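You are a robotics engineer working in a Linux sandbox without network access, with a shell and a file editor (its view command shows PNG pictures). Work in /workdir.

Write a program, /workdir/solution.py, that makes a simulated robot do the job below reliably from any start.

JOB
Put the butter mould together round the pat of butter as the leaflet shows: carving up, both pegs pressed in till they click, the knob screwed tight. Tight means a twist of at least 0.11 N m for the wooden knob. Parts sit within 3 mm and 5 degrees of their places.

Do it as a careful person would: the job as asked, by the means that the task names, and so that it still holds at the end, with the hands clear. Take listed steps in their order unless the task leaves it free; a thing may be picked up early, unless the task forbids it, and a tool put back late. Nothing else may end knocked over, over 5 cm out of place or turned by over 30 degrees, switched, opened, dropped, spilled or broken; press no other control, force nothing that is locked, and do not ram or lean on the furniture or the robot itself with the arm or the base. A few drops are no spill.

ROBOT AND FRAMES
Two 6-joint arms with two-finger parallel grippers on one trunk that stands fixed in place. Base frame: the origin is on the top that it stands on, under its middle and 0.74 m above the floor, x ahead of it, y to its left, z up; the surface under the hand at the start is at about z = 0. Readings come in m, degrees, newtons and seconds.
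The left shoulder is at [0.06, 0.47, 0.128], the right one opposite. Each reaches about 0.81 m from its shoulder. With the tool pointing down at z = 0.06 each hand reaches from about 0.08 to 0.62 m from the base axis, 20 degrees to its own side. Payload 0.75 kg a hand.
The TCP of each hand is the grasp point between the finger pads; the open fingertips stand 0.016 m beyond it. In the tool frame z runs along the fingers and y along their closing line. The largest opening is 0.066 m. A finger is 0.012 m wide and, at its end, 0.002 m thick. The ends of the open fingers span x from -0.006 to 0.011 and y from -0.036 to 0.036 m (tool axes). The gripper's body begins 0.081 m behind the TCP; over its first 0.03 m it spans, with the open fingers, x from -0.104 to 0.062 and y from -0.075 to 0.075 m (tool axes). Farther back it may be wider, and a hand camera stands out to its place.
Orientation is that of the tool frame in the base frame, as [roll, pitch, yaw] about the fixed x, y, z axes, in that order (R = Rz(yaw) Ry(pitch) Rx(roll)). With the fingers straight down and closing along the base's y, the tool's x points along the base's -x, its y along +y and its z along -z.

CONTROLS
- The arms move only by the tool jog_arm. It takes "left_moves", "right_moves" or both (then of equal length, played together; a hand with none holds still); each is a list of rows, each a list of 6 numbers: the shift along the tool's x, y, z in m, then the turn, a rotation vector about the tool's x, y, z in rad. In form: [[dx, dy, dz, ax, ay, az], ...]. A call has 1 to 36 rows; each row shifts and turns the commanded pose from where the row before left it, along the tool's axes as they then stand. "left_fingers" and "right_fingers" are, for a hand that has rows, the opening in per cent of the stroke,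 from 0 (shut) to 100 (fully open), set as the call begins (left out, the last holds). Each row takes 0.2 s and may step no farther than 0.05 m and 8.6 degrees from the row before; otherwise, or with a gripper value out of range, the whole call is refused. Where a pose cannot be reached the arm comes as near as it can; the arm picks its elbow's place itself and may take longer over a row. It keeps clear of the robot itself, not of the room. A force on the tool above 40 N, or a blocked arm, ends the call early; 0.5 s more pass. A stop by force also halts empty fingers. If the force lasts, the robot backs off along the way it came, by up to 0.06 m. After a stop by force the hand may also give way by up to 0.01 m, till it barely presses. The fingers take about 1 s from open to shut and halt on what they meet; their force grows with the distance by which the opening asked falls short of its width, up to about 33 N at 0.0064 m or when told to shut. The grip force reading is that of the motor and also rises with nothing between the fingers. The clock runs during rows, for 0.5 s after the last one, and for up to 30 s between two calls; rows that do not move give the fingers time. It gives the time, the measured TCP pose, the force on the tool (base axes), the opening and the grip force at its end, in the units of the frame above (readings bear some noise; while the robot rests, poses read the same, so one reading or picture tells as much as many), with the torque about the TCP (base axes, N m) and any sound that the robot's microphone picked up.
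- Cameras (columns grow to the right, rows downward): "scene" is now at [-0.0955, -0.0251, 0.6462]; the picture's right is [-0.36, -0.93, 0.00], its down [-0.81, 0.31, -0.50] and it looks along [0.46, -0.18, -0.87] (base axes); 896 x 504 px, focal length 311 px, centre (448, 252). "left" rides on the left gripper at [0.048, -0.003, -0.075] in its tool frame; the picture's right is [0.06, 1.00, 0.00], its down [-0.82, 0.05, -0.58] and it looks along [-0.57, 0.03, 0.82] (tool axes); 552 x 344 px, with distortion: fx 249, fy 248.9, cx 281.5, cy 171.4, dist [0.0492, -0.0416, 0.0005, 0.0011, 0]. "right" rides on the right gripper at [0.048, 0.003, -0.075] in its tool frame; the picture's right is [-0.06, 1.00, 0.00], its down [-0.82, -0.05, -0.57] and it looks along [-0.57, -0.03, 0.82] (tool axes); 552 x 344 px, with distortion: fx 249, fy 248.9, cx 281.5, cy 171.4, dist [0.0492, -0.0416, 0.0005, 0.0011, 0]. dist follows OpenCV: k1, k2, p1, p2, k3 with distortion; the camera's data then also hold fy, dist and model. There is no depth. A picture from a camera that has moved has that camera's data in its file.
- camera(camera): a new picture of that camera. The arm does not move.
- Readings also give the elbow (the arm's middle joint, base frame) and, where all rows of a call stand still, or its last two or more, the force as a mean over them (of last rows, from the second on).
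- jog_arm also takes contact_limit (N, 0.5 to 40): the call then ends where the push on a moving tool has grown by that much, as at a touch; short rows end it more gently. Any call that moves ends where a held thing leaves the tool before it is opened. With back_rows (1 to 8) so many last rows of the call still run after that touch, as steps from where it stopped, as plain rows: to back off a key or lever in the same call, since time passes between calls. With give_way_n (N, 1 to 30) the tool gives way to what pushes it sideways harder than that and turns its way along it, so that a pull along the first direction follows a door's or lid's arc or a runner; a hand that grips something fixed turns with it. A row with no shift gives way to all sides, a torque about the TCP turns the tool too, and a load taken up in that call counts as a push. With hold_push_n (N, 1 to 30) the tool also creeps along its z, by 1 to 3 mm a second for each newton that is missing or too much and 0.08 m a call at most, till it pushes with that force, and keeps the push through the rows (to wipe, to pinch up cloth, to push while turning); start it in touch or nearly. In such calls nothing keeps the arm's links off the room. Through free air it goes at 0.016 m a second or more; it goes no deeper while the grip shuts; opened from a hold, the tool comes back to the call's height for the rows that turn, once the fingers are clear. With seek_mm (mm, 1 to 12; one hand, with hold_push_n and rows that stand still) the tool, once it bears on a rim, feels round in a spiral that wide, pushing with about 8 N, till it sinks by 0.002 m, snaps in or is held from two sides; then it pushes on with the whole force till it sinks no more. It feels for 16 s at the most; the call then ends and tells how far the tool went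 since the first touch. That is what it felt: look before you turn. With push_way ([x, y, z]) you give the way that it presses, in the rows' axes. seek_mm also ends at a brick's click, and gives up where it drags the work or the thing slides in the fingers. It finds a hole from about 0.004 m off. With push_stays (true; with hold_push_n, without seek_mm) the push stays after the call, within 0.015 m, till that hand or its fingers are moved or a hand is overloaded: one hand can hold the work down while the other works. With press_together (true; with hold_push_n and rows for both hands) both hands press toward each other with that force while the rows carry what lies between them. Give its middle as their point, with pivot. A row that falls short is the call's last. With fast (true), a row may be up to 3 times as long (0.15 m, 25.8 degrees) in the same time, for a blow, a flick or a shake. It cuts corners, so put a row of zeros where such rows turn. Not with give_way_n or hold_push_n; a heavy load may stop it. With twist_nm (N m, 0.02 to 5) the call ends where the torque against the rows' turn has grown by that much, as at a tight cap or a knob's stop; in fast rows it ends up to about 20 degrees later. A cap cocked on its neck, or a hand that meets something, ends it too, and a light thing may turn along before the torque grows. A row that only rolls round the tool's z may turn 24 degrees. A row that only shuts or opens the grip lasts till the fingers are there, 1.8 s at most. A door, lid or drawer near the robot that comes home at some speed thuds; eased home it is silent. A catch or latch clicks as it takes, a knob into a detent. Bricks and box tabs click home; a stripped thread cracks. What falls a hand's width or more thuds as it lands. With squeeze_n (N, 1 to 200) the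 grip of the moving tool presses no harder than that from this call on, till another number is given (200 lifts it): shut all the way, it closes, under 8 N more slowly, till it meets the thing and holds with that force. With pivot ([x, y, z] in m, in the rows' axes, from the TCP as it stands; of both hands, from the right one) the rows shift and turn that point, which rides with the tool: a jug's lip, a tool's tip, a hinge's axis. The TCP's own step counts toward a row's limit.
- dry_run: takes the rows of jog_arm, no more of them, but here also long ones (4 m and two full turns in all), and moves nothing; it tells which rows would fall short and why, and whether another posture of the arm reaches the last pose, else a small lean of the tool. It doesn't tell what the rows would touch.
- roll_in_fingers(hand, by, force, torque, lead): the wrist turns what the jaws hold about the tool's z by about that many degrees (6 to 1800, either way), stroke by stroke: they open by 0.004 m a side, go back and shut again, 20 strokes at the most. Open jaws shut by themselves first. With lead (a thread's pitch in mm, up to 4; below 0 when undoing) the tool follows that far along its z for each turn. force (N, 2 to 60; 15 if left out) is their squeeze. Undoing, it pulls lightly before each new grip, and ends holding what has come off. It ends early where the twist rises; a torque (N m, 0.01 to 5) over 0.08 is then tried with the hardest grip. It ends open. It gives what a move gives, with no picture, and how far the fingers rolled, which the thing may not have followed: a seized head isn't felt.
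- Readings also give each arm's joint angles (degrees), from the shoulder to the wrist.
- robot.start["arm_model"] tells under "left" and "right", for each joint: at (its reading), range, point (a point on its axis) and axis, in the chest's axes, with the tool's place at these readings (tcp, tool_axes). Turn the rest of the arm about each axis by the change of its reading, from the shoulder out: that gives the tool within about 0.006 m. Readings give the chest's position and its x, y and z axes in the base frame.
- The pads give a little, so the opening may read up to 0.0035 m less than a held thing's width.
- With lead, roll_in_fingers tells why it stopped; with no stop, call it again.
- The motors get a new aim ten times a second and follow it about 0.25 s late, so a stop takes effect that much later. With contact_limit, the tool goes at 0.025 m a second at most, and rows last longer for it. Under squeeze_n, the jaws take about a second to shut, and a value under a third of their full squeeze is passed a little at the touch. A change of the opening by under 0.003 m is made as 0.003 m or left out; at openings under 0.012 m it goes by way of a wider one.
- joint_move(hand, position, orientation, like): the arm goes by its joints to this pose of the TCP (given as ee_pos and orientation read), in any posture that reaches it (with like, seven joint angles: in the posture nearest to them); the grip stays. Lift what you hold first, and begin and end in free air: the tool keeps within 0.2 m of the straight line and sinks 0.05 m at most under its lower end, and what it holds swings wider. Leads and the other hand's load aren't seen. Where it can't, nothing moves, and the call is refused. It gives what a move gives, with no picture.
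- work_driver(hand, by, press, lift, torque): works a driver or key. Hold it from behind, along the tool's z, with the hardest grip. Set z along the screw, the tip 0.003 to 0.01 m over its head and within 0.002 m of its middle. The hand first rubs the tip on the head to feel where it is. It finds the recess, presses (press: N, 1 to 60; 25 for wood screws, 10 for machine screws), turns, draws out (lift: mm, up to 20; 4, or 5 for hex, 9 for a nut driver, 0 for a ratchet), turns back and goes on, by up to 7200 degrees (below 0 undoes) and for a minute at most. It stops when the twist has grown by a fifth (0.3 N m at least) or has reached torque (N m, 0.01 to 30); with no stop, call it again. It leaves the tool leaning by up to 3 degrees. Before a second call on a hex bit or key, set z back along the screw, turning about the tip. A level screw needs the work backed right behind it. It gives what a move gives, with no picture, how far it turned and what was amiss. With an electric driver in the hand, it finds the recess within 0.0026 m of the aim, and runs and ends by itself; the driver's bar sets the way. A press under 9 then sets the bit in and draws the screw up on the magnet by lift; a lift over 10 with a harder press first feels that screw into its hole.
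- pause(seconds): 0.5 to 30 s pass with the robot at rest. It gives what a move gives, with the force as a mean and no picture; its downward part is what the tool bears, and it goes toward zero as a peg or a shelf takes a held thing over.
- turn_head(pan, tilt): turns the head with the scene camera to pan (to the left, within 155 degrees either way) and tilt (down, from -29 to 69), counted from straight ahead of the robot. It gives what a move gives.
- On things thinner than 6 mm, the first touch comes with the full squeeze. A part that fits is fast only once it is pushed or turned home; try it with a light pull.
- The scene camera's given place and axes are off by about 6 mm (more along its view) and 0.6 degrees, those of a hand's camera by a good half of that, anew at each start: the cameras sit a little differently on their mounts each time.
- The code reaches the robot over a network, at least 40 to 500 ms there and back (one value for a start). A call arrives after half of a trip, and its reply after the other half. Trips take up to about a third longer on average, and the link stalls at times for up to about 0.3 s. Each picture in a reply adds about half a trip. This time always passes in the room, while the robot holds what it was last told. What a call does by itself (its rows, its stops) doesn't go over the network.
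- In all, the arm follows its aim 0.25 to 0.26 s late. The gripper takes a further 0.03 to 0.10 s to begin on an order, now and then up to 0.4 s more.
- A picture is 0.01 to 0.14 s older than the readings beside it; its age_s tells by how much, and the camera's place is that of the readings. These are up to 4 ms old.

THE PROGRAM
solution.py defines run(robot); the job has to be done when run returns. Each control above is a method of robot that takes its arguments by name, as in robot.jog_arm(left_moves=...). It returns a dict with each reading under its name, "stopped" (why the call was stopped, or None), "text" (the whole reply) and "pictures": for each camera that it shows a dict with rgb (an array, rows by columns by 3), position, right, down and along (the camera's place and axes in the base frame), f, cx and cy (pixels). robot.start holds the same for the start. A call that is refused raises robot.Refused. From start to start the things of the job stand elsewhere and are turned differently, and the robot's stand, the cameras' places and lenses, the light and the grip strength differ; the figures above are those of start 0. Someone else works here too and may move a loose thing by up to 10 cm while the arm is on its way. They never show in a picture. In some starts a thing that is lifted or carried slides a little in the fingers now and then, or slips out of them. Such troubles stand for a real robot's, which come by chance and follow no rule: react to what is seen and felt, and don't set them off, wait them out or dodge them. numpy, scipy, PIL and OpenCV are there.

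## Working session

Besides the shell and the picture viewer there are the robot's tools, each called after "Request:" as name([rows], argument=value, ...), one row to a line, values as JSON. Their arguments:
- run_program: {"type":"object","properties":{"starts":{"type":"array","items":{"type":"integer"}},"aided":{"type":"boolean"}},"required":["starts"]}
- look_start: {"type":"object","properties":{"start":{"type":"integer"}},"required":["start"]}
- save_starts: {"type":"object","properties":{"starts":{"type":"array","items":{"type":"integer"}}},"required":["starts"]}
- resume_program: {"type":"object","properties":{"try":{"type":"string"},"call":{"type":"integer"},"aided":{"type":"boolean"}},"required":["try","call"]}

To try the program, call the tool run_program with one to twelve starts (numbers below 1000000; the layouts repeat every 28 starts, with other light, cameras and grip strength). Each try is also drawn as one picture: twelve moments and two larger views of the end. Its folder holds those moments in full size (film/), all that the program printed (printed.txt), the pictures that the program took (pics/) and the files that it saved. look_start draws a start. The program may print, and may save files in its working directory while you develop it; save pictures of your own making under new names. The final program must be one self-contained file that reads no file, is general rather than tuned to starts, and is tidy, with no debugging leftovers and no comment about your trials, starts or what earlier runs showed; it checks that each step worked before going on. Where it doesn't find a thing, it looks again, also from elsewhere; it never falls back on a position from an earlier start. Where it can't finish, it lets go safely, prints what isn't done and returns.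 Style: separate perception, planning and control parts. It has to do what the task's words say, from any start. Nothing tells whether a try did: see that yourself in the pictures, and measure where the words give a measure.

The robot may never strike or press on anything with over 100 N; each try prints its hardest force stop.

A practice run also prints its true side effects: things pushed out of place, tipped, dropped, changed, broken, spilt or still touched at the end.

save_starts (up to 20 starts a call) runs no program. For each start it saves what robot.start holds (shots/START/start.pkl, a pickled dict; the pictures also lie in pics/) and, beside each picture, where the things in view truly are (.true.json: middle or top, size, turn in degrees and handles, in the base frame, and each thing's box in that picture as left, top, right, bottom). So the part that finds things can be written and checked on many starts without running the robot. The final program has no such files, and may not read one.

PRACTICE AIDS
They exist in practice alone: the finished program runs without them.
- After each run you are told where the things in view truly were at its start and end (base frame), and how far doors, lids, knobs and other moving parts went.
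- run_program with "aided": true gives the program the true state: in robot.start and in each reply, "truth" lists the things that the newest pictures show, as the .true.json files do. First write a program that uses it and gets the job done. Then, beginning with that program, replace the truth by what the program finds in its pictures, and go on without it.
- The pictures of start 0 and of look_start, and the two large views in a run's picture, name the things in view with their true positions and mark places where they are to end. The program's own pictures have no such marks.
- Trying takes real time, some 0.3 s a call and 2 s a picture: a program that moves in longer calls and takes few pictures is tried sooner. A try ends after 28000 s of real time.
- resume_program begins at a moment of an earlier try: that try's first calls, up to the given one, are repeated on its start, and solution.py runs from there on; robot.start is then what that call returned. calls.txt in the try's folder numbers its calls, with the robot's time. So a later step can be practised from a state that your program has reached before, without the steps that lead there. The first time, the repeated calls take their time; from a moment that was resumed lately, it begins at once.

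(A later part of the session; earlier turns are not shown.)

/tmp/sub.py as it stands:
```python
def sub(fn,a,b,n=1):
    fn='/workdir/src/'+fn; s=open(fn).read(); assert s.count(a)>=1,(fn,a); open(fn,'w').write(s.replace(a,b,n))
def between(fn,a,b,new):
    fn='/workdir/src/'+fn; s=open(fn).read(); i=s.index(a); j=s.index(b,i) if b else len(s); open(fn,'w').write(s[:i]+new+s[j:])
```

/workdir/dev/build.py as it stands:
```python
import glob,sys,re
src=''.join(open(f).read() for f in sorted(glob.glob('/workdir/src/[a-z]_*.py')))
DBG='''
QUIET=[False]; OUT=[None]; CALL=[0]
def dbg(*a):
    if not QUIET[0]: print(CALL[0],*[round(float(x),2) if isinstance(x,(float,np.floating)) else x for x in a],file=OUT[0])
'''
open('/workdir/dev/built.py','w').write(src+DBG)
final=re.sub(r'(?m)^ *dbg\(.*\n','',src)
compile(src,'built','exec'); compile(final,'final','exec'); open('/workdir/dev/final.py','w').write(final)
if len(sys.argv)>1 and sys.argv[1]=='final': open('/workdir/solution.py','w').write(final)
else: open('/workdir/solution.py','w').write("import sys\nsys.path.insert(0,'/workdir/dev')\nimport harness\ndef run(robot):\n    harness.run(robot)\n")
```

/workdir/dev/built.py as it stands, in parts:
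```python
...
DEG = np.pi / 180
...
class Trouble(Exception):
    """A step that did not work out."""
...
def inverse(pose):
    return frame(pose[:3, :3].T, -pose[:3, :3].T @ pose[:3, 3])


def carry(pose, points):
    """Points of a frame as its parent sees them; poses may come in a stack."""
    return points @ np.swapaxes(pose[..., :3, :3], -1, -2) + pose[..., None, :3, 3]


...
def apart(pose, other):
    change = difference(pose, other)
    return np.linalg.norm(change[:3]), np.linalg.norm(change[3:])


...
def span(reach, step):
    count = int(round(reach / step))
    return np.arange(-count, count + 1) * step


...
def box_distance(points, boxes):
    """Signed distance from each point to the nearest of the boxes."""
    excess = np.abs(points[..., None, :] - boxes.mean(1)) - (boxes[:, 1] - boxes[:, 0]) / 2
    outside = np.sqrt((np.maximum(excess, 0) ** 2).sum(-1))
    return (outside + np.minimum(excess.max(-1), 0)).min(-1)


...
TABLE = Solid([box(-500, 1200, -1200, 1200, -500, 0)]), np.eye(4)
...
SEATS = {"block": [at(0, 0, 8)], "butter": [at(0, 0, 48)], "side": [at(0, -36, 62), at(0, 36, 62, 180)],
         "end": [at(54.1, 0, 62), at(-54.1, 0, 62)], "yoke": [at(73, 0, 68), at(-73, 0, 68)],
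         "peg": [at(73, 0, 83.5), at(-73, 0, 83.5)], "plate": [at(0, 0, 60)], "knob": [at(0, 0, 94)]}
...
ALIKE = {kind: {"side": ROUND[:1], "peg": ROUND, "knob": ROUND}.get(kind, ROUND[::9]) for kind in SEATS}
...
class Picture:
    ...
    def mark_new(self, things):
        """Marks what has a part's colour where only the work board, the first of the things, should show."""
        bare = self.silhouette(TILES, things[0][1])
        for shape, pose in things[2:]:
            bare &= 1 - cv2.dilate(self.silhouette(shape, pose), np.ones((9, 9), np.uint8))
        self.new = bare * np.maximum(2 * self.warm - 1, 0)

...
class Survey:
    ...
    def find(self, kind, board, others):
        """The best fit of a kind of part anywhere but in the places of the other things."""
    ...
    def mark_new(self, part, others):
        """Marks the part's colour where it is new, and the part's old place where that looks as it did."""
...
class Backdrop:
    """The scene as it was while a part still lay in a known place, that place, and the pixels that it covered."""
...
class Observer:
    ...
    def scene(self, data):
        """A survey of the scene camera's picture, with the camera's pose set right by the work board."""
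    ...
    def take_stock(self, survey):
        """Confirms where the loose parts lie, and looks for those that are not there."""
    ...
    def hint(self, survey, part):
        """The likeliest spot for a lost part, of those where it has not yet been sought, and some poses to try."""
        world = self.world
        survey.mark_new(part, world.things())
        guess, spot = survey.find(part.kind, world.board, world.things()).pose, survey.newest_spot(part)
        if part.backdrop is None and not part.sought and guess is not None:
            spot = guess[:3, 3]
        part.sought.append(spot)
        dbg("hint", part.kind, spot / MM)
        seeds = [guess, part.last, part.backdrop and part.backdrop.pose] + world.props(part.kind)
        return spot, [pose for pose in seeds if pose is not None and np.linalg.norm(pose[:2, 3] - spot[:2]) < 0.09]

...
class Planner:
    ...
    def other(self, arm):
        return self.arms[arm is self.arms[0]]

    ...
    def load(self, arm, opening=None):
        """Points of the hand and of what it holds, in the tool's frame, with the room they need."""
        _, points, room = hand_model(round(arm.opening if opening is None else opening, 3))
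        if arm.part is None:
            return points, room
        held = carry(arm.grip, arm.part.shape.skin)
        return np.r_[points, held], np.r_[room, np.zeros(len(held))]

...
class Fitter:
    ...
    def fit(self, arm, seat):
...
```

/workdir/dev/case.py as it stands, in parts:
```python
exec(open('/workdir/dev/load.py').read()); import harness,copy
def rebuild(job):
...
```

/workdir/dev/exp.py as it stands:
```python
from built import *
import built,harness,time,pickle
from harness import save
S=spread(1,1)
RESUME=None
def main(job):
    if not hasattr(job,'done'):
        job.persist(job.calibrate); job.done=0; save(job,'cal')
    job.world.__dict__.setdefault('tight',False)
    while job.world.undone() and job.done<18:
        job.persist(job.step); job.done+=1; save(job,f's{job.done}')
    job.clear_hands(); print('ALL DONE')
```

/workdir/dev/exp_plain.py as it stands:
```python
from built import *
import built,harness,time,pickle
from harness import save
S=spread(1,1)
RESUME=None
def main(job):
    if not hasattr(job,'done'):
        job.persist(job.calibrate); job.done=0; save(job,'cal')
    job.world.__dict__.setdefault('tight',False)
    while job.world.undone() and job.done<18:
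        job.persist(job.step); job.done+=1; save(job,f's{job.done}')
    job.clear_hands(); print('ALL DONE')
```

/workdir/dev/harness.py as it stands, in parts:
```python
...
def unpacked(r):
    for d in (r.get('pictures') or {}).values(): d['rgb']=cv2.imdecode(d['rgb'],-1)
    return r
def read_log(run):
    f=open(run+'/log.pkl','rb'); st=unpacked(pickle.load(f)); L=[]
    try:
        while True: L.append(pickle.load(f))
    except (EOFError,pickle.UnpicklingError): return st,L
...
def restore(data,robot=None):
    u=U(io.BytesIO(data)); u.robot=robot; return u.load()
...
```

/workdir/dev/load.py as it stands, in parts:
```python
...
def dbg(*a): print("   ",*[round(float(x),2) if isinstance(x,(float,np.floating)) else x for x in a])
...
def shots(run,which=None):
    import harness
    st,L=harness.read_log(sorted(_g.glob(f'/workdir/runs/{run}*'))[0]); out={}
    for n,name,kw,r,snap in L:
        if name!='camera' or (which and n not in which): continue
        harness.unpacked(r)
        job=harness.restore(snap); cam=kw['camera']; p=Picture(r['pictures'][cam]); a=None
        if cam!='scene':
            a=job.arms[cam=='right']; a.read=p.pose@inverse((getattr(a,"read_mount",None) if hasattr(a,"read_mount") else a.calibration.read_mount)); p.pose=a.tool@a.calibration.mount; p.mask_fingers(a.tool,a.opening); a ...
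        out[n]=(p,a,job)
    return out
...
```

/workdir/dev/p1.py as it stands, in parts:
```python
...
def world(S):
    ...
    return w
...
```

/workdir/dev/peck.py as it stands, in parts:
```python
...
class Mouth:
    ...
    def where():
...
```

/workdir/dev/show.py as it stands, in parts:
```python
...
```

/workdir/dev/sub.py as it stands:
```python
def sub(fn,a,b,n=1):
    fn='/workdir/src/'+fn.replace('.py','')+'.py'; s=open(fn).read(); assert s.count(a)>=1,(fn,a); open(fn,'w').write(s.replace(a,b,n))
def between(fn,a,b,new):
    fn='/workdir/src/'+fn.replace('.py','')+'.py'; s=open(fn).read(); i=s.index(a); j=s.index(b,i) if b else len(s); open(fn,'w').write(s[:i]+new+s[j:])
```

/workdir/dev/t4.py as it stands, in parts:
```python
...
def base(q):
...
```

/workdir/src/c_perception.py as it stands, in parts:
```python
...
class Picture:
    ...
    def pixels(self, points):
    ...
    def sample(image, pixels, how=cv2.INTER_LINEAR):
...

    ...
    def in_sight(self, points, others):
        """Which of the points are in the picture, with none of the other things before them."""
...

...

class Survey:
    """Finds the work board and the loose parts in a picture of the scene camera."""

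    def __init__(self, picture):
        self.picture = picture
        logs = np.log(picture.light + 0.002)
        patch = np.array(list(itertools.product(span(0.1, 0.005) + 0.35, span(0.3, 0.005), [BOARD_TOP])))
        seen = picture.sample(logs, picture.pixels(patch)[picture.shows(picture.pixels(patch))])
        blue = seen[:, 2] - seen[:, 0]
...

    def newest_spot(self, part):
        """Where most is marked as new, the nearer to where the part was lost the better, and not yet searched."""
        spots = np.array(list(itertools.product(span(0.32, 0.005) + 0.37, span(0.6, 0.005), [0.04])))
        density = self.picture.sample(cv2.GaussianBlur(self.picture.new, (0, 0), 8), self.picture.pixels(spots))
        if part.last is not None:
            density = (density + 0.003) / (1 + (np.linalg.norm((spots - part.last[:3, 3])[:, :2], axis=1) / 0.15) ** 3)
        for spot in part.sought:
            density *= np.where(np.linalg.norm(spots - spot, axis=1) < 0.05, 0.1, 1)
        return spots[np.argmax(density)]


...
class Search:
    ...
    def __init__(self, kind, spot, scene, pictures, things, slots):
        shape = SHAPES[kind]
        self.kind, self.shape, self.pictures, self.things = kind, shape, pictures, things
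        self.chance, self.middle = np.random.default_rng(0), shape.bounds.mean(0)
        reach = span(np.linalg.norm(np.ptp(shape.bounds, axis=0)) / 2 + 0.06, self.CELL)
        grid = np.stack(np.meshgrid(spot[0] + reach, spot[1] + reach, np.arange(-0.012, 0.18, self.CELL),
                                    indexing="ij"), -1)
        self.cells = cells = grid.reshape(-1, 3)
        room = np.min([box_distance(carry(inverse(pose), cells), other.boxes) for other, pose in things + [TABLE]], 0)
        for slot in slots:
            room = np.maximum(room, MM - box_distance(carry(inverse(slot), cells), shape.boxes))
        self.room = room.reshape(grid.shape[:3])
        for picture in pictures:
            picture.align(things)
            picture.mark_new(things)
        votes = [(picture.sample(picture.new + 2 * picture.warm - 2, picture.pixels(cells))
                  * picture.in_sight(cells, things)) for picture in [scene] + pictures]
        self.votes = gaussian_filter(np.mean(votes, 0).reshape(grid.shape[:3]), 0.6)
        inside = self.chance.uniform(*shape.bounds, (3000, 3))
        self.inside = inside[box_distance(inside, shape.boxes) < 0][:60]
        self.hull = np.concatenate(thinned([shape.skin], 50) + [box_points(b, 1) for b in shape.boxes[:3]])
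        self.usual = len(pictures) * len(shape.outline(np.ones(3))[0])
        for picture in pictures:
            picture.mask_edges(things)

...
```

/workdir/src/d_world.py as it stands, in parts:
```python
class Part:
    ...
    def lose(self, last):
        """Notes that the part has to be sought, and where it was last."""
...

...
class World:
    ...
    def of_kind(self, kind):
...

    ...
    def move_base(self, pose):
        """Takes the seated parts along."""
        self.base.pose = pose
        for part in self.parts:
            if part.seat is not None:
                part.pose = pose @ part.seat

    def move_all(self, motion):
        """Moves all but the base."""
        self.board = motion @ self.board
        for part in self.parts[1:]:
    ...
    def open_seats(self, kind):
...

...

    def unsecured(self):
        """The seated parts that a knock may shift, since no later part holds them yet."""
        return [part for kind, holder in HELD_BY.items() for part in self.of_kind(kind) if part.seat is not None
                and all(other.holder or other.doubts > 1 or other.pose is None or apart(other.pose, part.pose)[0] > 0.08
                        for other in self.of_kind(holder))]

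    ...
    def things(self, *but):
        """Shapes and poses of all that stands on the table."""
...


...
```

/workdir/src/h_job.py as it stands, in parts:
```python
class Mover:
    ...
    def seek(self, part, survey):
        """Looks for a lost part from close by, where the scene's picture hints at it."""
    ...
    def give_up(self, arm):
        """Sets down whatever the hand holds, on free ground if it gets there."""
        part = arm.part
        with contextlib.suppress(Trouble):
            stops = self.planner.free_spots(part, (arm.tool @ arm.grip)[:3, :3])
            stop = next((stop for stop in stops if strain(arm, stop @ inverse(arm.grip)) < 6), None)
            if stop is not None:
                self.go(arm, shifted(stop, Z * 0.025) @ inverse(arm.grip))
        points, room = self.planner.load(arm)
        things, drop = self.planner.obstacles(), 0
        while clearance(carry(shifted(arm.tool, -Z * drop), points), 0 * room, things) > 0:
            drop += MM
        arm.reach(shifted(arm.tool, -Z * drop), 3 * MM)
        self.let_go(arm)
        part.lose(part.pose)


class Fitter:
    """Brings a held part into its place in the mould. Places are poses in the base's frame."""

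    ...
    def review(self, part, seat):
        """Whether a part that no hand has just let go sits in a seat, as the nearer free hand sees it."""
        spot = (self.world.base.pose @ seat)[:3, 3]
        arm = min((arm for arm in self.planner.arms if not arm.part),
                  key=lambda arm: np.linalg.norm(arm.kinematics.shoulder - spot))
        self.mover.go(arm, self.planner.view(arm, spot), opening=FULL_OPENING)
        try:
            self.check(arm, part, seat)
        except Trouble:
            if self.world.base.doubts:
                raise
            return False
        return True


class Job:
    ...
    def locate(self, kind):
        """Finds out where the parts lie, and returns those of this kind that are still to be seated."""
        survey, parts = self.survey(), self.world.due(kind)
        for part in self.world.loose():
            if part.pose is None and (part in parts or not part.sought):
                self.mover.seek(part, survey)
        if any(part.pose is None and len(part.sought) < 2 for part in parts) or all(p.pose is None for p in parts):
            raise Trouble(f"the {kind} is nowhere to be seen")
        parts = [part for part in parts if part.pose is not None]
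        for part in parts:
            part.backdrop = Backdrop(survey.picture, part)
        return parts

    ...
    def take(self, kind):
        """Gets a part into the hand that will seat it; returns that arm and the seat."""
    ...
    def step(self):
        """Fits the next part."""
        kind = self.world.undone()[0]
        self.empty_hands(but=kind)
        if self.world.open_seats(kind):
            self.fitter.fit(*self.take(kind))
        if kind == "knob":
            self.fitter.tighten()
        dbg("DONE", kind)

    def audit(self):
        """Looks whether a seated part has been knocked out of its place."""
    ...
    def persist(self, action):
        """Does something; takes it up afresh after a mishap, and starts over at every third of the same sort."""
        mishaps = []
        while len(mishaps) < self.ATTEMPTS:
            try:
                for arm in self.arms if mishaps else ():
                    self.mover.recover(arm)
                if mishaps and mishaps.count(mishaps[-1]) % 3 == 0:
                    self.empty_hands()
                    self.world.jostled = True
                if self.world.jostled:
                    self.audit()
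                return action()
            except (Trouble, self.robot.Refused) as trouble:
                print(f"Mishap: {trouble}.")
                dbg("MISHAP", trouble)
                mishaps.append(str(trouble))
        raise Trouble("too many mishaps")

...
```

```bash
cd /workdir; cat > /tmp/t22.py <<'EOF'
import glob,re,numpy as np
np.set_printoptions(precision=0,suppress=True)
rows=[]
for f in sorted(glob.glob('/workdir/runs/05*/dbg.txt')+glob.glob('/workdir/runs/06*/dbg.txt')):
    L=open(f).read().split('\n'); spot=None
    for i,l in enumerate(L):
        w=l.split()
        if len(w)>2 and w[1]=='hint': spot=np.array([float(x) for x in l[l.find('[')+1:l.find(']')].split()])
        if len(w)>2 and w[1]=='FOUND':
            p=np.array([float(x) for x in l[l.find('[')+1:l.find(']')].split()])
            nxt=next((m for m in L[i+1:] if len(m.split())>1 and m.split()[1] in('MISHAP','DONE','FOUND')),'')
            rows.append((float(w[3]),w[2],f.split('/')[-2],w[0],np.linalg.norm(p-spot).round(),p[2].round(),nxt[:60]))
print(len(rows),np.histogram([r[0] for r in rows],np.arange(0,1.05,.1))[0])
for r in sorted(rows):
    if r[0]<0.56: print(*r)
EOF
python /tmp/t22.py
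```

```text
147 [ 7  6  4  8  6  6  5 50 48  7]
0.0 butter 052_start109 136 236.0 158.0 136 MISHAP the butter is nowhere to be seen
0.0 end 052_start109 474 177.0 32.0 474 MISHAP the end is nowhere to be seen
0.0 peg 052_start111 655 176.0 9.0 655 MISHAP the peg is nowhere to be seen
0.05 end 052_start103 356 40.0 57.0 356 MISHAP the end is nowhere to be seen
0.06 block 052_start107 88 208.0 26.0 88 MISHAP the block is nowhere to be seen
0.07 side 052_start108 368 237.0 112.0 368 MISHAP the side is nowhere to be seen
0.08 end 052_start103 486 60.0 16.0 486 MISHAP the end is nowhere to be seen
0.13 end 052_start109 363 40.0 19.0 363 MISHAP the end is nowhere to be seen
0.13 side 052_start104 323 63.0 60.0 323 MISHAP the side is nowhere to be seen
0.14 plate 062_start183 782 95.0 93.0 782 MISHAP the plate is nowhere to be seen
0.14 yoke 054_start113 467 27.0 54.0 467 MISHAP the yoke is nowhere to be seen
0.15 side 052_start107 270 157.0 -1.0 270 MISHAP the side is nowhere to be seen
0.17 end 052_start109 443 88.0 45.0 443 MISHAP the end is nowhere to be seen
0.2 side 052_start100 277 218.0 89.0 277 MISHAP the side is nowhere to be seen
0.24 plate 062_start183 733 119.0 110.0 733 MISHAP the plate is nowhere to be seen
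0.25 side 052_start102 270 73.0 27.0 270 MISHAP the side is nowhere to be seen
0.28 side 052_start109 219 83.0 30.0 219 MISHAP the side is nowhere to be seen
0.31 peg 052_start111 574 172.0 7.0 574 MISHAP the peg is nowhere to be seen
0.31 plate 062_start183 710 103.0 108.0 710 MISHAP the plate is nowhere to be seen
0.35 peg 052_start111 687 130.0 7.0 687 MISHAP the peg is nowhere to be seen
0.35 side 052_start108 336 50.0 27.0 336 MISHAP the side is nowhere to be seen
0.36 end 052_start104 495 22.0 25.0 495 MISHAP the end is nowhere to be seen
0.37 plate 062_start183 687 68.0 92.0 687 MISHAP the plate is nowhere to be seen
0.37 plate 062_start183 757 65.0 104.0 757 MISHAP the plate is nowhere to be seen
0.39 plate 062_start183 664 68.0 93.0 664 MISHAP the plate is nowhere to be seen
0.4 plate 062_start183 614 71.0 94.0 614 MISHAP the hands cannot bring the plate to its place
0.44 plate 062_start183 639 68.0 93.0 639 MISHAP the hands cannot bring the plate to its place
0.47 end 052_start111 366 21.0 23.0 549 MISHAP dropped on purpose
0.47 side 052_start101 357 89.0 30.0 481 MISHAP dropped on purpose
0.48 side 052_start104 348 84.0 27.0 470 MISHAP dropped on purpose
0.49 end 052_start100 543 44.0 19.0 656 MISHAP dropped on purpose
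0.51 peg 054_start112 678 65.0 40.0 745 MISHAP dropped on purpose
0.53 side 052_start107 295 83.0 26.0 584 MISHAP dropped on purpose
0.55 yoke 052_start101 674 38.0 47.0 874 MISHAP dropped on purpose
```

```bash
cd /workdir; cat > /tmp/e2.py <<'EOF'
exec(open('/workdir/dev/sub.py').read())
sub('h_job','''        spot = (self.world.base.pose @ seat)[:3, 3]
        arm = min(''','''        spot, pose = (self.world.base.pose @ seat)[:3, 3], part.pose
        arm = min(''')
sub('h_job','''            if self.world.base.doubts:
                raise
            return False
''','''            part.pose = pose
            if self.world.base.doubts:
                raise
            return False
''')
sub('h_job','''                self.mover.seek(part, survey)
''','''                self.mover.seek(part, survey)
                seat = self.world.seat_round(part)
                if seat is not None and self.fitter.review(part, seat):
                    raise Trouble(f"the {part.kind} has fallen into its place")
''')
sub('h_job','''            self.fitter.fit(*self.take(kind))
''','''            arm, seat = self.take(kind)
            if self.world.jostled:
                self.audit()
            self.fitter.fit(arm, seat)
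''')
sub('h_job','''                part.lose(part.pose)

    def empty_hands''','''                part.lose(part.pose)
                self.empty_hands()
                raise Trouble(f"the {part.kind} has been knocked out of its place")

    def empty_hands''')
sub('h_job','''                    self.world.jostled = True
                if self.world.jostled:
                    self.audit()
''','''                    self.audit()
''')
sub('d_world','''    def unsecured(self):''','''    def seat_round(self, part):
        """The open seat that a part lies in by the look of it, if the part needs nothing but to lie there."""
        if part.pose is not None and part.kind in SEATS and part.kind not in ("peg", "knob"):
            for seat, alike in itertools.product(self.open_seats(part.kind), ALIKE[part.kind]):
                if np.all(np.less(apart(part.pose, self.base.pose @ seat @ alike), (0.012, 15 * DEG))):
                    return seat @ alike
        return None

    def unsecured(self):''')
sub('c_perception','''    def newest_spot(self, part):
        """Where most is marked as new, the nearer to where the part was lost the better, and not yet searched."""
        spots = np.array(list(itertools.product(span(0.32, 0.005) + 0.37, span(0.6, 0.005), [0.04])))
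        density = self.picture.sample(cv2.GaussianBlur(self.picture.new, (0, 0), 8), self.picture.pixels(spots))
''','''    def newest_spot(self, part, others):
        """Where most is marked as new, the nearer to where the part was lost the better, and not yet searched.

        The spots lie just above the table, or higher up on top of tall things.
        """
        spots = np.array(list(itertools.product(span(0.32, 0.005) + 0.37, span(0.6, 0.005), (0.04, 0.1))))
        density = self.picture.sample(cv2.GaussianBlur(self.picture.new, (0, 0), 8), self.picture.pixels(spots))
        density *= np.where(spots[:, 2] < 0.05, 0.3 + 0.7 * self.picture.in_sight(spots, others),
                            0.7 * (room_from(spots, others) < 0.032))
        spots, density = spots[(spots[:, 2] < 0.05) | (density > 0)], density[(spots[:, 2] < 0.05) | (density > 0)]
''')
sub('c_perception','''        room = np.min([box_distance(carry(inverse(pose), cells), other.boxes) for other, pose in things + [TABLE]], 0)
''','''        room = room_from(cells, things + [TABLE])
''')
sub('c_perception','''class Survey:''','''def room_from(points, things):
    """How far each point is from the nearest of the things."""
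    return np.min([box_distance(carry(inverse(pose), points), shape.boxes) for shape, pose in things], 0)


class Survey:''')
sub('e_observer','survey.newest_spot(part)','survey.newest_spot(part, world.things())')
EOF
python /tmp/e2.py; python dev/build.py; python dev/lint.py; grep -n "def in_sight" -A22 src/c_perception.py; grep -n "def sample" -A8 src/c_perception.py; ls /tmp/t*.py
```

```text
undefined set()
unused set()
long [] 2729
47:    def in_sight(self, points, others):
48-        """Which of the points are in the picture, with none of the other things before them."""
49-        keep = self.shows(self.pixels(points))
50-        for other, pose in others:
51-            back = inverse(pose)
52-            keep[keep] = ~behind(carry(back, points[keep]), carry(back, self.pose[None, :3, 3])[0], other.boxes)
53-        return keep
54-
55-    def board_redness(self, board, others):
56-        points = carry(board, np.array(list(itertools.product(span(0.14, 0.01), span(0.4, 0.01), [MM]))))
57-        return np.percentile(self.sample(self.redness, self.pixels(points[self.in_sight(points, others)])), 35)
58-
59-    def mark_warm(self, board_redness):
60-        """Marks what has the colour of wood or butter, unlike racks, work board and arms; glare may be either."""
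61-        self.warm = np.clip((self.redness - board_redness - 0.6) / 0.3, 0.5 * (self.rgb.min(2) > 225), 1)
62-        self.warm = self.warm.astype(np.float32)
63-
64-    def mark_new(self, things):
65-        """Marks what has a part's colour where only the work board, the first of the things, should show."""
66-        bare = self.silhouette(TILES, things[0][1])
67-        for shape, pose in things[2:]:
68-            bare &= 1 - cv2.dilate(self.silhouette(shape, pose), np.ones((9, 9), np.uint8))
69-        self.new = bare * np.maximum(2 * self.warm - 1, 0)
38:    def sample(image, pixels, how=cv2.INTER_LINEAR):
39-        flat = np.clip(pixels, -9, 9999).reshape(-1, 1, 2).astype(np.float32)
40-        rows = [cv2.remap(image, flat[k:k + 32000], None, how) for k in range(0, len(flat), 32000)]
41-        values = np.concatenate(rows) if rows else np.zeros((0,) + image.shape[2:])
42-        return values.reshape(pixels.shape[:-1] + image.shape[2:])
43-
44-    def shows(self, pixels):
45-        return self.sample(self.clear, pixels, cv2.INTER_NEAREST) > 0
46-
/tmp/t.py
/tmp/t1.py
/tmp/t10.py
/tmp/t11.py
/tmp/t12.py
/tmp/t13.py
/tmp/t14.py
/tmp/t15.py
/tmp/t16.py
/tmp/t17.py
/tmp/t18.py
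/tmp/t19.py
/tmp/t2.py
/tmp/t20.py
/tmp/t21.py
/tmp/t22.py
/tmp/t3.py
/tmp/t4.py
/tmp/t5.py
/tmp/t6.py
/tmp/t7.py
/tmp/t8.py
/tmp/t9.py
```

```bash
cd /workdir; cat > /tmp/e3.py <<'EOF'
exec(open('/workdir/dev/sub.py').read())
between('c_perception','''        density = self.picture.sample(cv2.GaussianBlur(self.picture.new, (0, 0), 8)''','''        if part.last is not None:''','''        spots = spots[(spots[:, 2] < 0.05) | (room_from(spots, others) < 0.032)]
        density = self.picture.sample(cv2.GaussianBlur(self.picture.new, (0, 0), 8), self.picture.pixels(spots))
        density *= np.where(spots[:, 2] < 0.05, 0.3 + 0.7 * self.picture.in_sight(spots, others), 0.7)
''')
EOF
python /tmp/e3.py; python dev/build.py; python dev/lint.py; grep -l "mark_new\|\.hint(" /tmp/t*.py dev/*.py | grep -v built | grep -v final
cat > /tmp/t23.py <<'EOF'
exec(open('/workdir/dev/load.py').read()); import harness,built,glob
built.dbg=lambda *a:None
np.set_printoptions(precision=0,suppress=True)
for run in sys.argv[1:]:
  for d in sorted(glob.glob(f'/workdir/runs/{run}*')):
    T=open(d+'/dbg.txt').read().split('\n')
    ev=[]
    for i,l in enumerate(T):
        w=l.split()
        if len(w)>2 and w[1]=='hint':
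            spot=np.array([float(x) for x in l[l.find('[')+1:l.find(']')].split()])
            f=next((m for m in T[i+1:] if len(m.split())>1 and m.split()[1]=='FOUND'),None)
            if f and (float(f.split()[3])>.6 or w[2]=='plate'): ev.append((int(w[0]),w[2],spot,np.array([float(x) for x in f[f.find('[')+1:f.find(']')].split()]),f))
    if not ev: continue
    st,L=harness.read_log(d); scenes=[e for e in L if e[1]=='camera' and e[2]['camera']=='scene']
    for e in scenes: harness.unpacked(e[3])
    for n,kind,spot,found,f in ev[:6]:
        k=max(i for i,e in enumerate(scenes) if e[0]<=n)
        while k and scenes[k][0]-scenes[k-1][0]==2: k-=1
        job=harness.restore(scenes[k][4]); part=next((p for p in job.world.of_kind(kind) if p.doubts>1 and p.seat is None),None)
        if part is None or part.sought: continue
        j=k-1
        while j and scenes[j][0]-scenes[j-1][0]==2: j-=1
        old=harness.restore(scenes[j][4]); s0=old.observer.scene(scenes[j][3]['pictures']['scene']); old.observer.take_stock(s0)
        p0=old.world.parts[job.world.parts.index(part)]
        if p0.pose is None: continue
        part.backdrop=built.Backdrop(s0.picture,p0)
        s=job.observer.scene(scenes[k][3]['pictures']['scene']); job.observer.take_stock(s)
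        s.mark_new(part,job.world.things()); new=s.newest_spot(part,job.world.things())*1000
        print(d[-12:],n,kind,'found',found,'old',spot,np.linalg.norm(spot-found).round(),'new',new,np.linalg.norm(new-found).round(),flush=True)
EOF
time python /tmp/t23.py 062_start183 054 055 056 057 2>&1 | tail -70
```

```text
undefined set()
unused set()
long [] 2728
dev/q0.py
dev/r1.py
dev/r2.py
062_start183 593 plate found [310. -50.  94.] old [350. -70.  40.] 71.0 new [305. -65. 100.] 17.0
054_start112 69 block found [310. 152.  25.] old [295. 140.  40.] 25.0 new [295. 140.  40.] 25.0
054_start112 204 butter found [381. 110.  54.] old [390. 115.  40.] 17.0 new [390. 115.  40.] 17.0
054_start112 320 side found [ 491. -295.   88.] old [ 505. -275.   40.] 54.0 new [ 505. -275.   40.] 54.0
054_start112 751 peg found [365.   3.  45.] old [390. -85.  40.] 91.0 new [405. -85.  40.] 96.0
054_start113 199 side found [ 446. -154.   26.] old [ 390. -135.   40.] 60.0 new [ 390. -135.   40.] 60.0
054_start113 345 end found [ 245. -148.   80.] old [ 275. -160.   40.] 52.0 new [ 275. -160.   40.] 52.0
054_start113 642 peg found [415. -38. 108.] old [460. -40.  40.] 82.0 new [460. -40.  40.] 82.0
054_start113 736 peg found [415.  18. 108.] old [455.  20.  40.] 79.0 new [455.  20.  40.] 79.0
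054_start113 826 plate found [430. 193.  27.] old [415. 185.  40.] 22.0 new [415. 185.  40.] 22.0
054_start114 201 side found [ 428. -203.   87.] old [ 440. -180.   40.] 54.0 new [ 440. -180.   40.] 54.0
054_start114 311 end found [ 236. -146.   76.] old [ 245. -155.   40.] 39.0 new [ 245. -155.   40.] 39.0
054_start114 633 peg found [407.  59. 108.] old [445.  65.  40.] 78.0 new [445.  65.  40.] 78.0
054_start114 781 plate found [336. 238.  28.] old [320. 220.  40.] 27.0 new [320. 220.  40.] 27.0
054_start114 865 knob found [402. 419.  13.] old [395. 410.  40.] 29.0 new [395. 410.  40.] 29.0
054_start115 75 block found [177. 136.  18.] old [170. 130.  40.] 23.0 new [170. 130.  40.] 23.0
054_start115 250 side found [ 509. -215.   91.] old [ 540. -165.   40.] 78.0 new [ 540. -165.   40.] 78.0
054_start117 74 block found [217. 211.  21.] old [210. 195.  40.] 25.0 new [210. 195.  40.] 25.0
054_start117 174 butter found [403. 165.  55.] old [400. 155.  40.] 18.0 new [400. 155.  40.] 18.0
054_start117 440 end found [ 302. -112.   36.] old [ 295. -135.   40.] 24.0 new [ 295. -135.   40.] 24.0
054_start117 543 yoke found [ 305. -296.   46.] old [ 290. -295.   40.] 16.0 new [ 290. -295.   40.] 16.0
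054_start117 697 peg found [471. -39. 108.] old [520. -40.  40.] 84.0 new [520. -40.  40.] 84.0
054_start118 117 butter found [338. 170.  54.] old [335. 170.  40.] 15.0 new [335. 170.  40.] 15.0
054_start118 285 end found [ 239. -219.   74.] old [ 245. -225.   40.] 35.0 new [ 245. -225.   40.] 35.0
054_start118 532 peg found [410. -38. 108.] old [450. -40.  40.] 78.0 new [450. -40.  40.] 78.0
054_start118 724 knob found [293. 268.  43.] old [290. 265.  40.] 5.0 new [290. 265.  40.] 5.0
054_start119 198 side found [ 569. -197.    5.] old [ 515. -140.   40.] 86.0 new [ 515. -140.   40.] 86.0
054_start119 395 yoke found [ 221. -398.    7.] old [ 230. -385.   40.] 36.0 new [ 230. -385.   40.] 36.0
054_start119 498 yoke found [ 238. -365.   28.] old [ 210. -355.   40.] 32.0 new [ 210. -355.   40.] 32.0
054_start119 613 peg found [460.  66. 108.] old [500.  75.  40.] 80.0 new [500.  75.  40.] 80.0
054_start119 704 peg found [459.  10. 109.] old [510.  10.  40.] 85.0 new [510.  10.  40.] 85.0
054_start119 838 knob found [321. 407.  34.] old [315. 405.  40.] 9.0 new [315. 405.  40.] 9.0
054_start120 154 side found [ 409. -230.   97.] old [ 425. -180.   40.] 77.0 new [ 425. -180.   40.] 77.0
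054_start120 246 side found [ 408. -219.   87.] old [ 405. -230.   40.] 48.0 new [ 405. -230.   40.] 48.0
054_start120 335 end found [ 288. -265.   74.] old [ 295. -275.   40.] 36.0 new [ 295. -275.   40.] 36.0
054_start120 424 end found [ 290. -159.   36.] old [ 280. -180.   40.] 23.0 new [ 280. -180.   40.] 23.0
054_start120 591 yoke found [ 237. -298.   20.] old [ 210. -265.   40.] 47.0 new [ 210. -265.   40.] 47.0
054_start120 706 peg found [ 374. -129.   21.] old [400. -60.  40.] 76.0 new [400. -60.  40.] 76.0
054_start121 147 side found [ 485. -296.   88.] old [ 495. -275.   40.] 53.0 new [ 495. -275.   40.] 53.0
054_start121 439 yoke found [ 216. -254.    8.] old [ 190. -210.   40.] 60.0 new [ 190. -210.   40.] 60.0
054_start121 571 peg found [460. -87. 108.] old [495. -95.  40.] 77.0 new [495. -95.  40.] 77.0
054_start121 781 knob found [360. 326.  44.] old [355. 320.  40.] 8.0 new [355. 320.  40.] 8.0
054_start122 74 block found [289. 378.  22.] old [280. 365.  40.] 24.0 new [280. 365.  40.] 24.0
054_start122 297 end found [ 277. -229.   34.] old [ 265. -255.   40.] 29.0 new [ 265. -255.   40.] 29.0
054_start122 385 end found [ 282. -219.   43.] old [ 275. -230.   40.] 13.0 new [ 275. -230.   40.] 13.0
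054_start122 542 yoke found [ 305. -370.   20.] old [ 310. -380.   40.] 23.0 new [ 310. -380.   40.] 23.0
054_start122 718 peg found [462.  13. 109.] old [505.  15.  40.] 81.0 new [505.  15.  40.] 81.0
054_start122 811 plate found [472. 186.  26.] old [460. 200.  40.] 23.0 new [460. 200.  40.] 23.0
054_start123 214 side found [ 508. -236.    9.] old [ 450. -185.   40.] 83.0 new [ 450. -185.   40.] 83.0
054_start123 461 yoke found [ 120. -304.    7.] old [ 130. -315.   40.] 36.0 new [ 130. -315.   40.] 36.0
054_start123 679 plate found [419. 111.  26.] old [405. 105.  40.] 21.0 new [405. 105.  40.] 21.0
054_start123 782 knob found [335. 286.  44.] old [335. 285.  40.] 4.0 new [335. 285.  40.] 4.0
055_start115 409 side found [ 510. -215.   91.] old [ 515. -200.   40.] 54.0 new [ 515. -200.   40.] 54.0
055_start115 474 side found [196.  -1.   5.] old [145.  -5.  40.] 62.0 new [145.  -5.  40.] 62.0
056_start112 918 peg found [452.   2.  57.] old [390. -30.  40.] 72.0 new [450. -20.  40.] 28.0
057_start114 1031 knob found [401. 418.  13.] old [395. 410.  40.] 29.0 new [395. 410.  40.] 29.0
real	3m1.786s
user	3m20.371s
sys	0m1.420s
```

```bash
cd /workdir; sed -i "s/job.world.__dict__.setdefault('tight',False)/job.world.__dict__.setdefault('jostled',False)/" dev/exp_plain.py dev/exp_drop.py; sed -e "s/^RESUME=None/RESUME=('062_start183','s10')/" dev/exp_plain.py > dev/exp.py
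```

```text
(no output)
```

Request:
resume_program(try="062_start183", call=555)

```text
start 183: the program ran to its end; ended at 1717 s after 228 calls; force stops 0; side effects: none; picture: runs/063_start183/film.png
truly, at the start (base frame, m): butter mould base middle [0.31, -0.045, 0.022], turned -90.0 degrees; carved print block middle [0.233, 0.231, 0.018], turned -121.0 degrees; butter pat middle [0.377, 0.155, 0.034], turned -90.0 degrees; grooved side board middle [0.417, -0.28, 0.052], turned -90.0 degrees; grooved side board middle [0.481, -0.281, 0.052], turned -90.0 degrees; end board middle [0.29, -0.206, 0.043], turned -90.0 degrees; end board middle [0.289, -0.254, 0.043], turned -90.0 degrees; clamp yoke middle [0.195, -0.366, 0.023], turned -115.0 degrees; clamp yoke middle [0.169, -0.111, 0.008], turned -48.0 degrees; press plate middle [0.473, 0.119, 0.022], turned 127.0 degrees; locking peg middle [0.461, -0.018, 0.06], turned -90.0 degrees; locking peg middle [0.46, -0.074, 0.06], turned -90.0 degrees; wooden knob middle [0.337, 0.245, 0.028], turned -94.0 degrees; work board middle [0.375, -0.045, 0.024], turned -90.0 degrees; butter mould leaflet middle [0.645, 0.21, 0.133], turned -90.0 degrees
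truly, at the end (base frame, m): butter mould base middle [0.31, -0.045, 0.022], turned -90.0 degrees; butter pat middle [0.309, -0.045, 0.06], turned -90.0 degrees; grooved side board middle [0.274, -0.044, 0.058], turned -90.0 degrees; grooved side board middle [0.346, -0.045, 0.058], turned 90.0 degrees; end board middle [0.311, 0.01, 0.063], turned -90.0 degrees; end board middle [0.311, -0.099, 0.063], turned -90.0 degrees; clamp yoke middle [0.31, -0.118, 0.083], turned -90.0 degrees; clamp yoke middle [0.311, 0.028, 0.083], turned 90.0 degrees; press plate middle [0.311, -0.044, 0.097], turned 88.0 degrees; locking peg middle [0.31, 0.028, 0.068], turned -80.0 degrees; locking peg middle [0.31, -0.118, 0.068], turned -78.0 degrees; wooden knob middle [0.337, 0.245, 0.028], turned -94.0 degrees; work board middle [0.375, -0.045, 0.024], turned -90.0 degrees
Mishap: the left arm was stopped: stopped in row 6 (left hand): the held thing left the tool; the commanded pose is now the measured one.
Mishap: the hands cannot bring the plate to its place.
Mishap: the hands cannot bring the plate to its place.
Mishap: the plate is nowhere to be seen.
Mishap: the plate is nowhere to be seen.
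Mishap: the plate is nowhere to be seen.
Mishap: the plate is nowhere to be seen.
Mishap: the plate is nowhere to be seen.
Mishap: the plate has fallen into its place.
EXC Trouble('too many mishaps') ['persist:2740']
[last call 783 real 450]
```

```bash
cd /workdir; grep -E "MISHAP|EVENT|SEATED|ROUTE|FOUND|\[ck|DONE|hint|polished|fits" runs/063_start183/dbg.txt | cut -c1-200; ls runs/063_start183/pics | grep png | head -20 | tr '\n' ' '
```

```text
561 ROUTE plate 7.24 left -0.98 False
579 fits 0.99/22 0.95/106 0.69/543 0.67/130
580 EVENT jog_arm stopped in row 6 (left hand): the held thing left the tool; the commanded pose is now the measured one None
581 MISHAP the left arm was stopped: stopped in row 6 (left hand): the held thing left the tool; the commanded pose is now the measured one
591 hint plate [310. -70. 100.]
610 polished 0.00/0 0.00/0 0.31/13 0.89/70 0.06/48 [ 316.44 -115.17   61.69] [-0.01  1.    0.01]
610 polished 0.00/0 0.03/17 0.00/17 0.00/0 0.36/56 [296.25  94.07  63.58] [-0.06  0.66  0.75]
610 polished 0.00/0 0.03/14 0.01/20 0.00/0 0.38/36 [290.48  76.15  64.06] [-0.11  0.61  0.79]
610 FOUND plate 0.45 [ 316.44 -115.17   61.69] [-0.01  1.    0.01]
610 MISHAP the hands cannot bring the plate to its place
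614 hint plate [315. -85. 100.]
633 polished 0.00/0 0.00/0 0.40/16 0.68/46 0.05/55 [ 315.59 -114.01   61.31] [-0.01  1.    0.01]
633 polished 0.06/44 0.00/16 0.33/106 0.12/77 0.32/109 [ 309.02 -115.96   78.91] [-0.68 -0.05  0.73]
633 polished 0.00/0 0.00/0 0.95/54 0.00/0 0.00/0 [312.26 -57.04  80.76] [-0.03  0.01  1.  ]
633 FOUND plate 0.69 [312.26 -57.04  80.76] [-0.03  0.01  1.  ]
633 MISHAP the hands cannot bring the plate to its place
637 hint plate [305. -70. 100.]
656 polished 0.00/0 0.00/0 0.01/12 0.00/0 0.34/45 [293.95  64.78  66.46] [-0.   -0.82  0.57]
656 polished 0.00/0 0.18/26 0.16/38 0.25/79 0.27/87 [ 313.01 -122.77   44.23] [-0.01 -0.01  1.  ]
656 polished 0.00/0 0.08/17 0.01/13 0.00/0 0.12/30 [293.71  54.71  63.86] [-0.04 -0.86  0.5 ]
656 FOUND plate 0.2 [293.95  64.78  66.46] [-0.   -0.82  0.57]
656 MISHAP the plate is nowhere to be seen
660 hint plate [300. -20. 100.]
679 polished 0.09/23 0.16/124 0.21/27 0.20/26 0.20/25 [357.71  -9.42  68.89] [-0.15 -0.97  0.22]
679 polished 0.00/0 0.00/0 0.09/76 0.03/26 0.17/32 [ 311.55 -119.07   66.1 ] [-0.48  0.    0.88]
679 polished 0.00/0 0.00/0 0.10/32 0.00/0 0.00/0 [ 312.92 -138.25   47.07] [0.1  0.06 0.99]
679 FOUND plate 0.15 [357.71  -9.42  68.89] [-0.15 -0.97  0.22]
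679 MISHAP the plate is nowhere to be seen
683 hint plate [ 340. -115.   40.]
704 polished 0.27/64 0.02/93 0.68/62 0.12/42 0.31/54 [308.85 -49.3  100.24] [ 0.08 -0.16  0.98]
704 polished 0.35/61 0.07/92 0.51/75 0.19/107 0.34/52 [307.29 -48.97 105.51] [ 0.23 -0.07  0.97]
704 polished 0.10/68 0.21/101 0.75/38 0.15/40 0.32/88 [299.21 -49.85 100.87] [ 0.04 -0.08  1.  ]
704 FOUND plate 0.25 [299.21 -49.85 100.87] [ 0.04 -0.08  1.  ]
704 MISHAP the plate is nowhere to be seen
708 hint plate [345. -65.  40.]
729 polished 0.17/55 0.31/95 0.31/68 0.18/56 0.30/55 [308.21 -47.94 101.77] [ 0.12 -0.01  0.99]
729 polished 0.05/71 0.55/31 0.26/78 0.16/51 0.21/39 [307.19 -47.1   98.3 ] [ 0.04 -0.04  1.  ]
729 polished 0.15/23 0.23/97 0.34/56 0.14/95 0.18/54 [314.98 -48.33 100.97] [-0.18  0.1   0.98]
729 FOUND plate 0.25 [308.21 -47.94 101.77] [ 0.12 -0.01  0.99]
729 MISHAP the plate is nowhere to be seen
733 hint plate [330.   5.  40.]
752 polished 0.00/14 0.00/0 0.27/21 0.47/92 0.55/41 [311.37 -78.42  88.22] [-0.19 -0.01  0.98]
752 polished 0.08/42 0.00/0 0.09/31 0.12/46 0.47/60 [312.53 -51.49  89.53] [ 0.15 -0.12  0.98]
752 polished 0.01/48 0.00/0 0.13/34 0.34/139 0.36/85 [309.94 -82.28  92.88] [ 0.15 -0.01  0.99]
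752 FOUND plate 0.38 [311.37 -78.42  88.22] [-0.19 -0.01  0.98]
752 MISHAP the plate is nowhere to be seen
756 hint plate [400. -80.  40.]
775 polished 0.54/44 0.32/46 0.66/76 0.27/27 0.25/19 [306.44 -49.11  95.32] [0.07 0.16 0.98]
775 polished 0.28/97 0.10/76 0.48/69 0.55/63 0.08/32 [304.35 -55.06  95.24] [0.09 0.03 1.  ]
775 polished 0.28/62 0.29/45 0.69/88 0.24/30 0.13/28 [305.28 -48.85  94.06] [0.07 0.1  0.99]
775 FOUND plate 0.44 [306.44 -49.11  95.32] [0.07 0.16 0.98]
779 fits 0.65/479 0.85/133 0.00/0 0.00/0
779 SEATED plate [ 0.36  0.52 14.57  2.08 -1.64 -1.17] [ 0.97  1.57 17.02]
783 fits 0.88/358 0.77/179 0.00/0 0.00/0
783 SEATED plate [ 0.96 -1.2   8.39 -0.83 -0.88 -1.6 ] [1.79 2.58 9.57]
783 MISHAP the plate has fallen into its place
783 [ck last call 783 t=1716 real 450 robot 287 cpu 165]
609_left.png 615_scene.png 618_left.png 621_left.png 623_left.png 627_left.png 632_left.png 633_right.png 646_scene.png 649_left.png 652_left.png 657_right.png 660_right.png 663_right.png 670_scene.png 673_left.png 676_left.png 681_right.png 684_right.png 687_right.png 
```

```bash
cd /workdir; cat > /tmp/t24.py <<'EOF'
exec(open('/workdir/dev/load.py').read()); import harness,built
st,L=harness.read_log('/workdir/runs/063_start183'); print([(e[0],e[2]['camera']) for e in L if e[1]=='camera' and (e[0]<612 or e[0]>775)])
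EOF
python /tmp/t24.py; SC=1.2 python dev/show.py 063_start183 594 597 599 603 608 778 782 2>&1 | tail -3
```

```text
[(561, 'scene'), (564, 'left'), (567, 'left'), (569, 'left'), (573, 'left'), (578, 'left'), (579, 'right'), (591, 'scene'), (594, 'left'), (597, 'left'), (602, 'right'), (605, 'right'), (608, 'right'), (778, 'right'), (779, 'left'), (782, 'right'), (783, 'left')]
```

```bash
cd /workdir; SC=1.2 python dev/show.py 063_start183 594 597 602 605 778 782 2>&1 | tail -3
```

```text
(no output)
```

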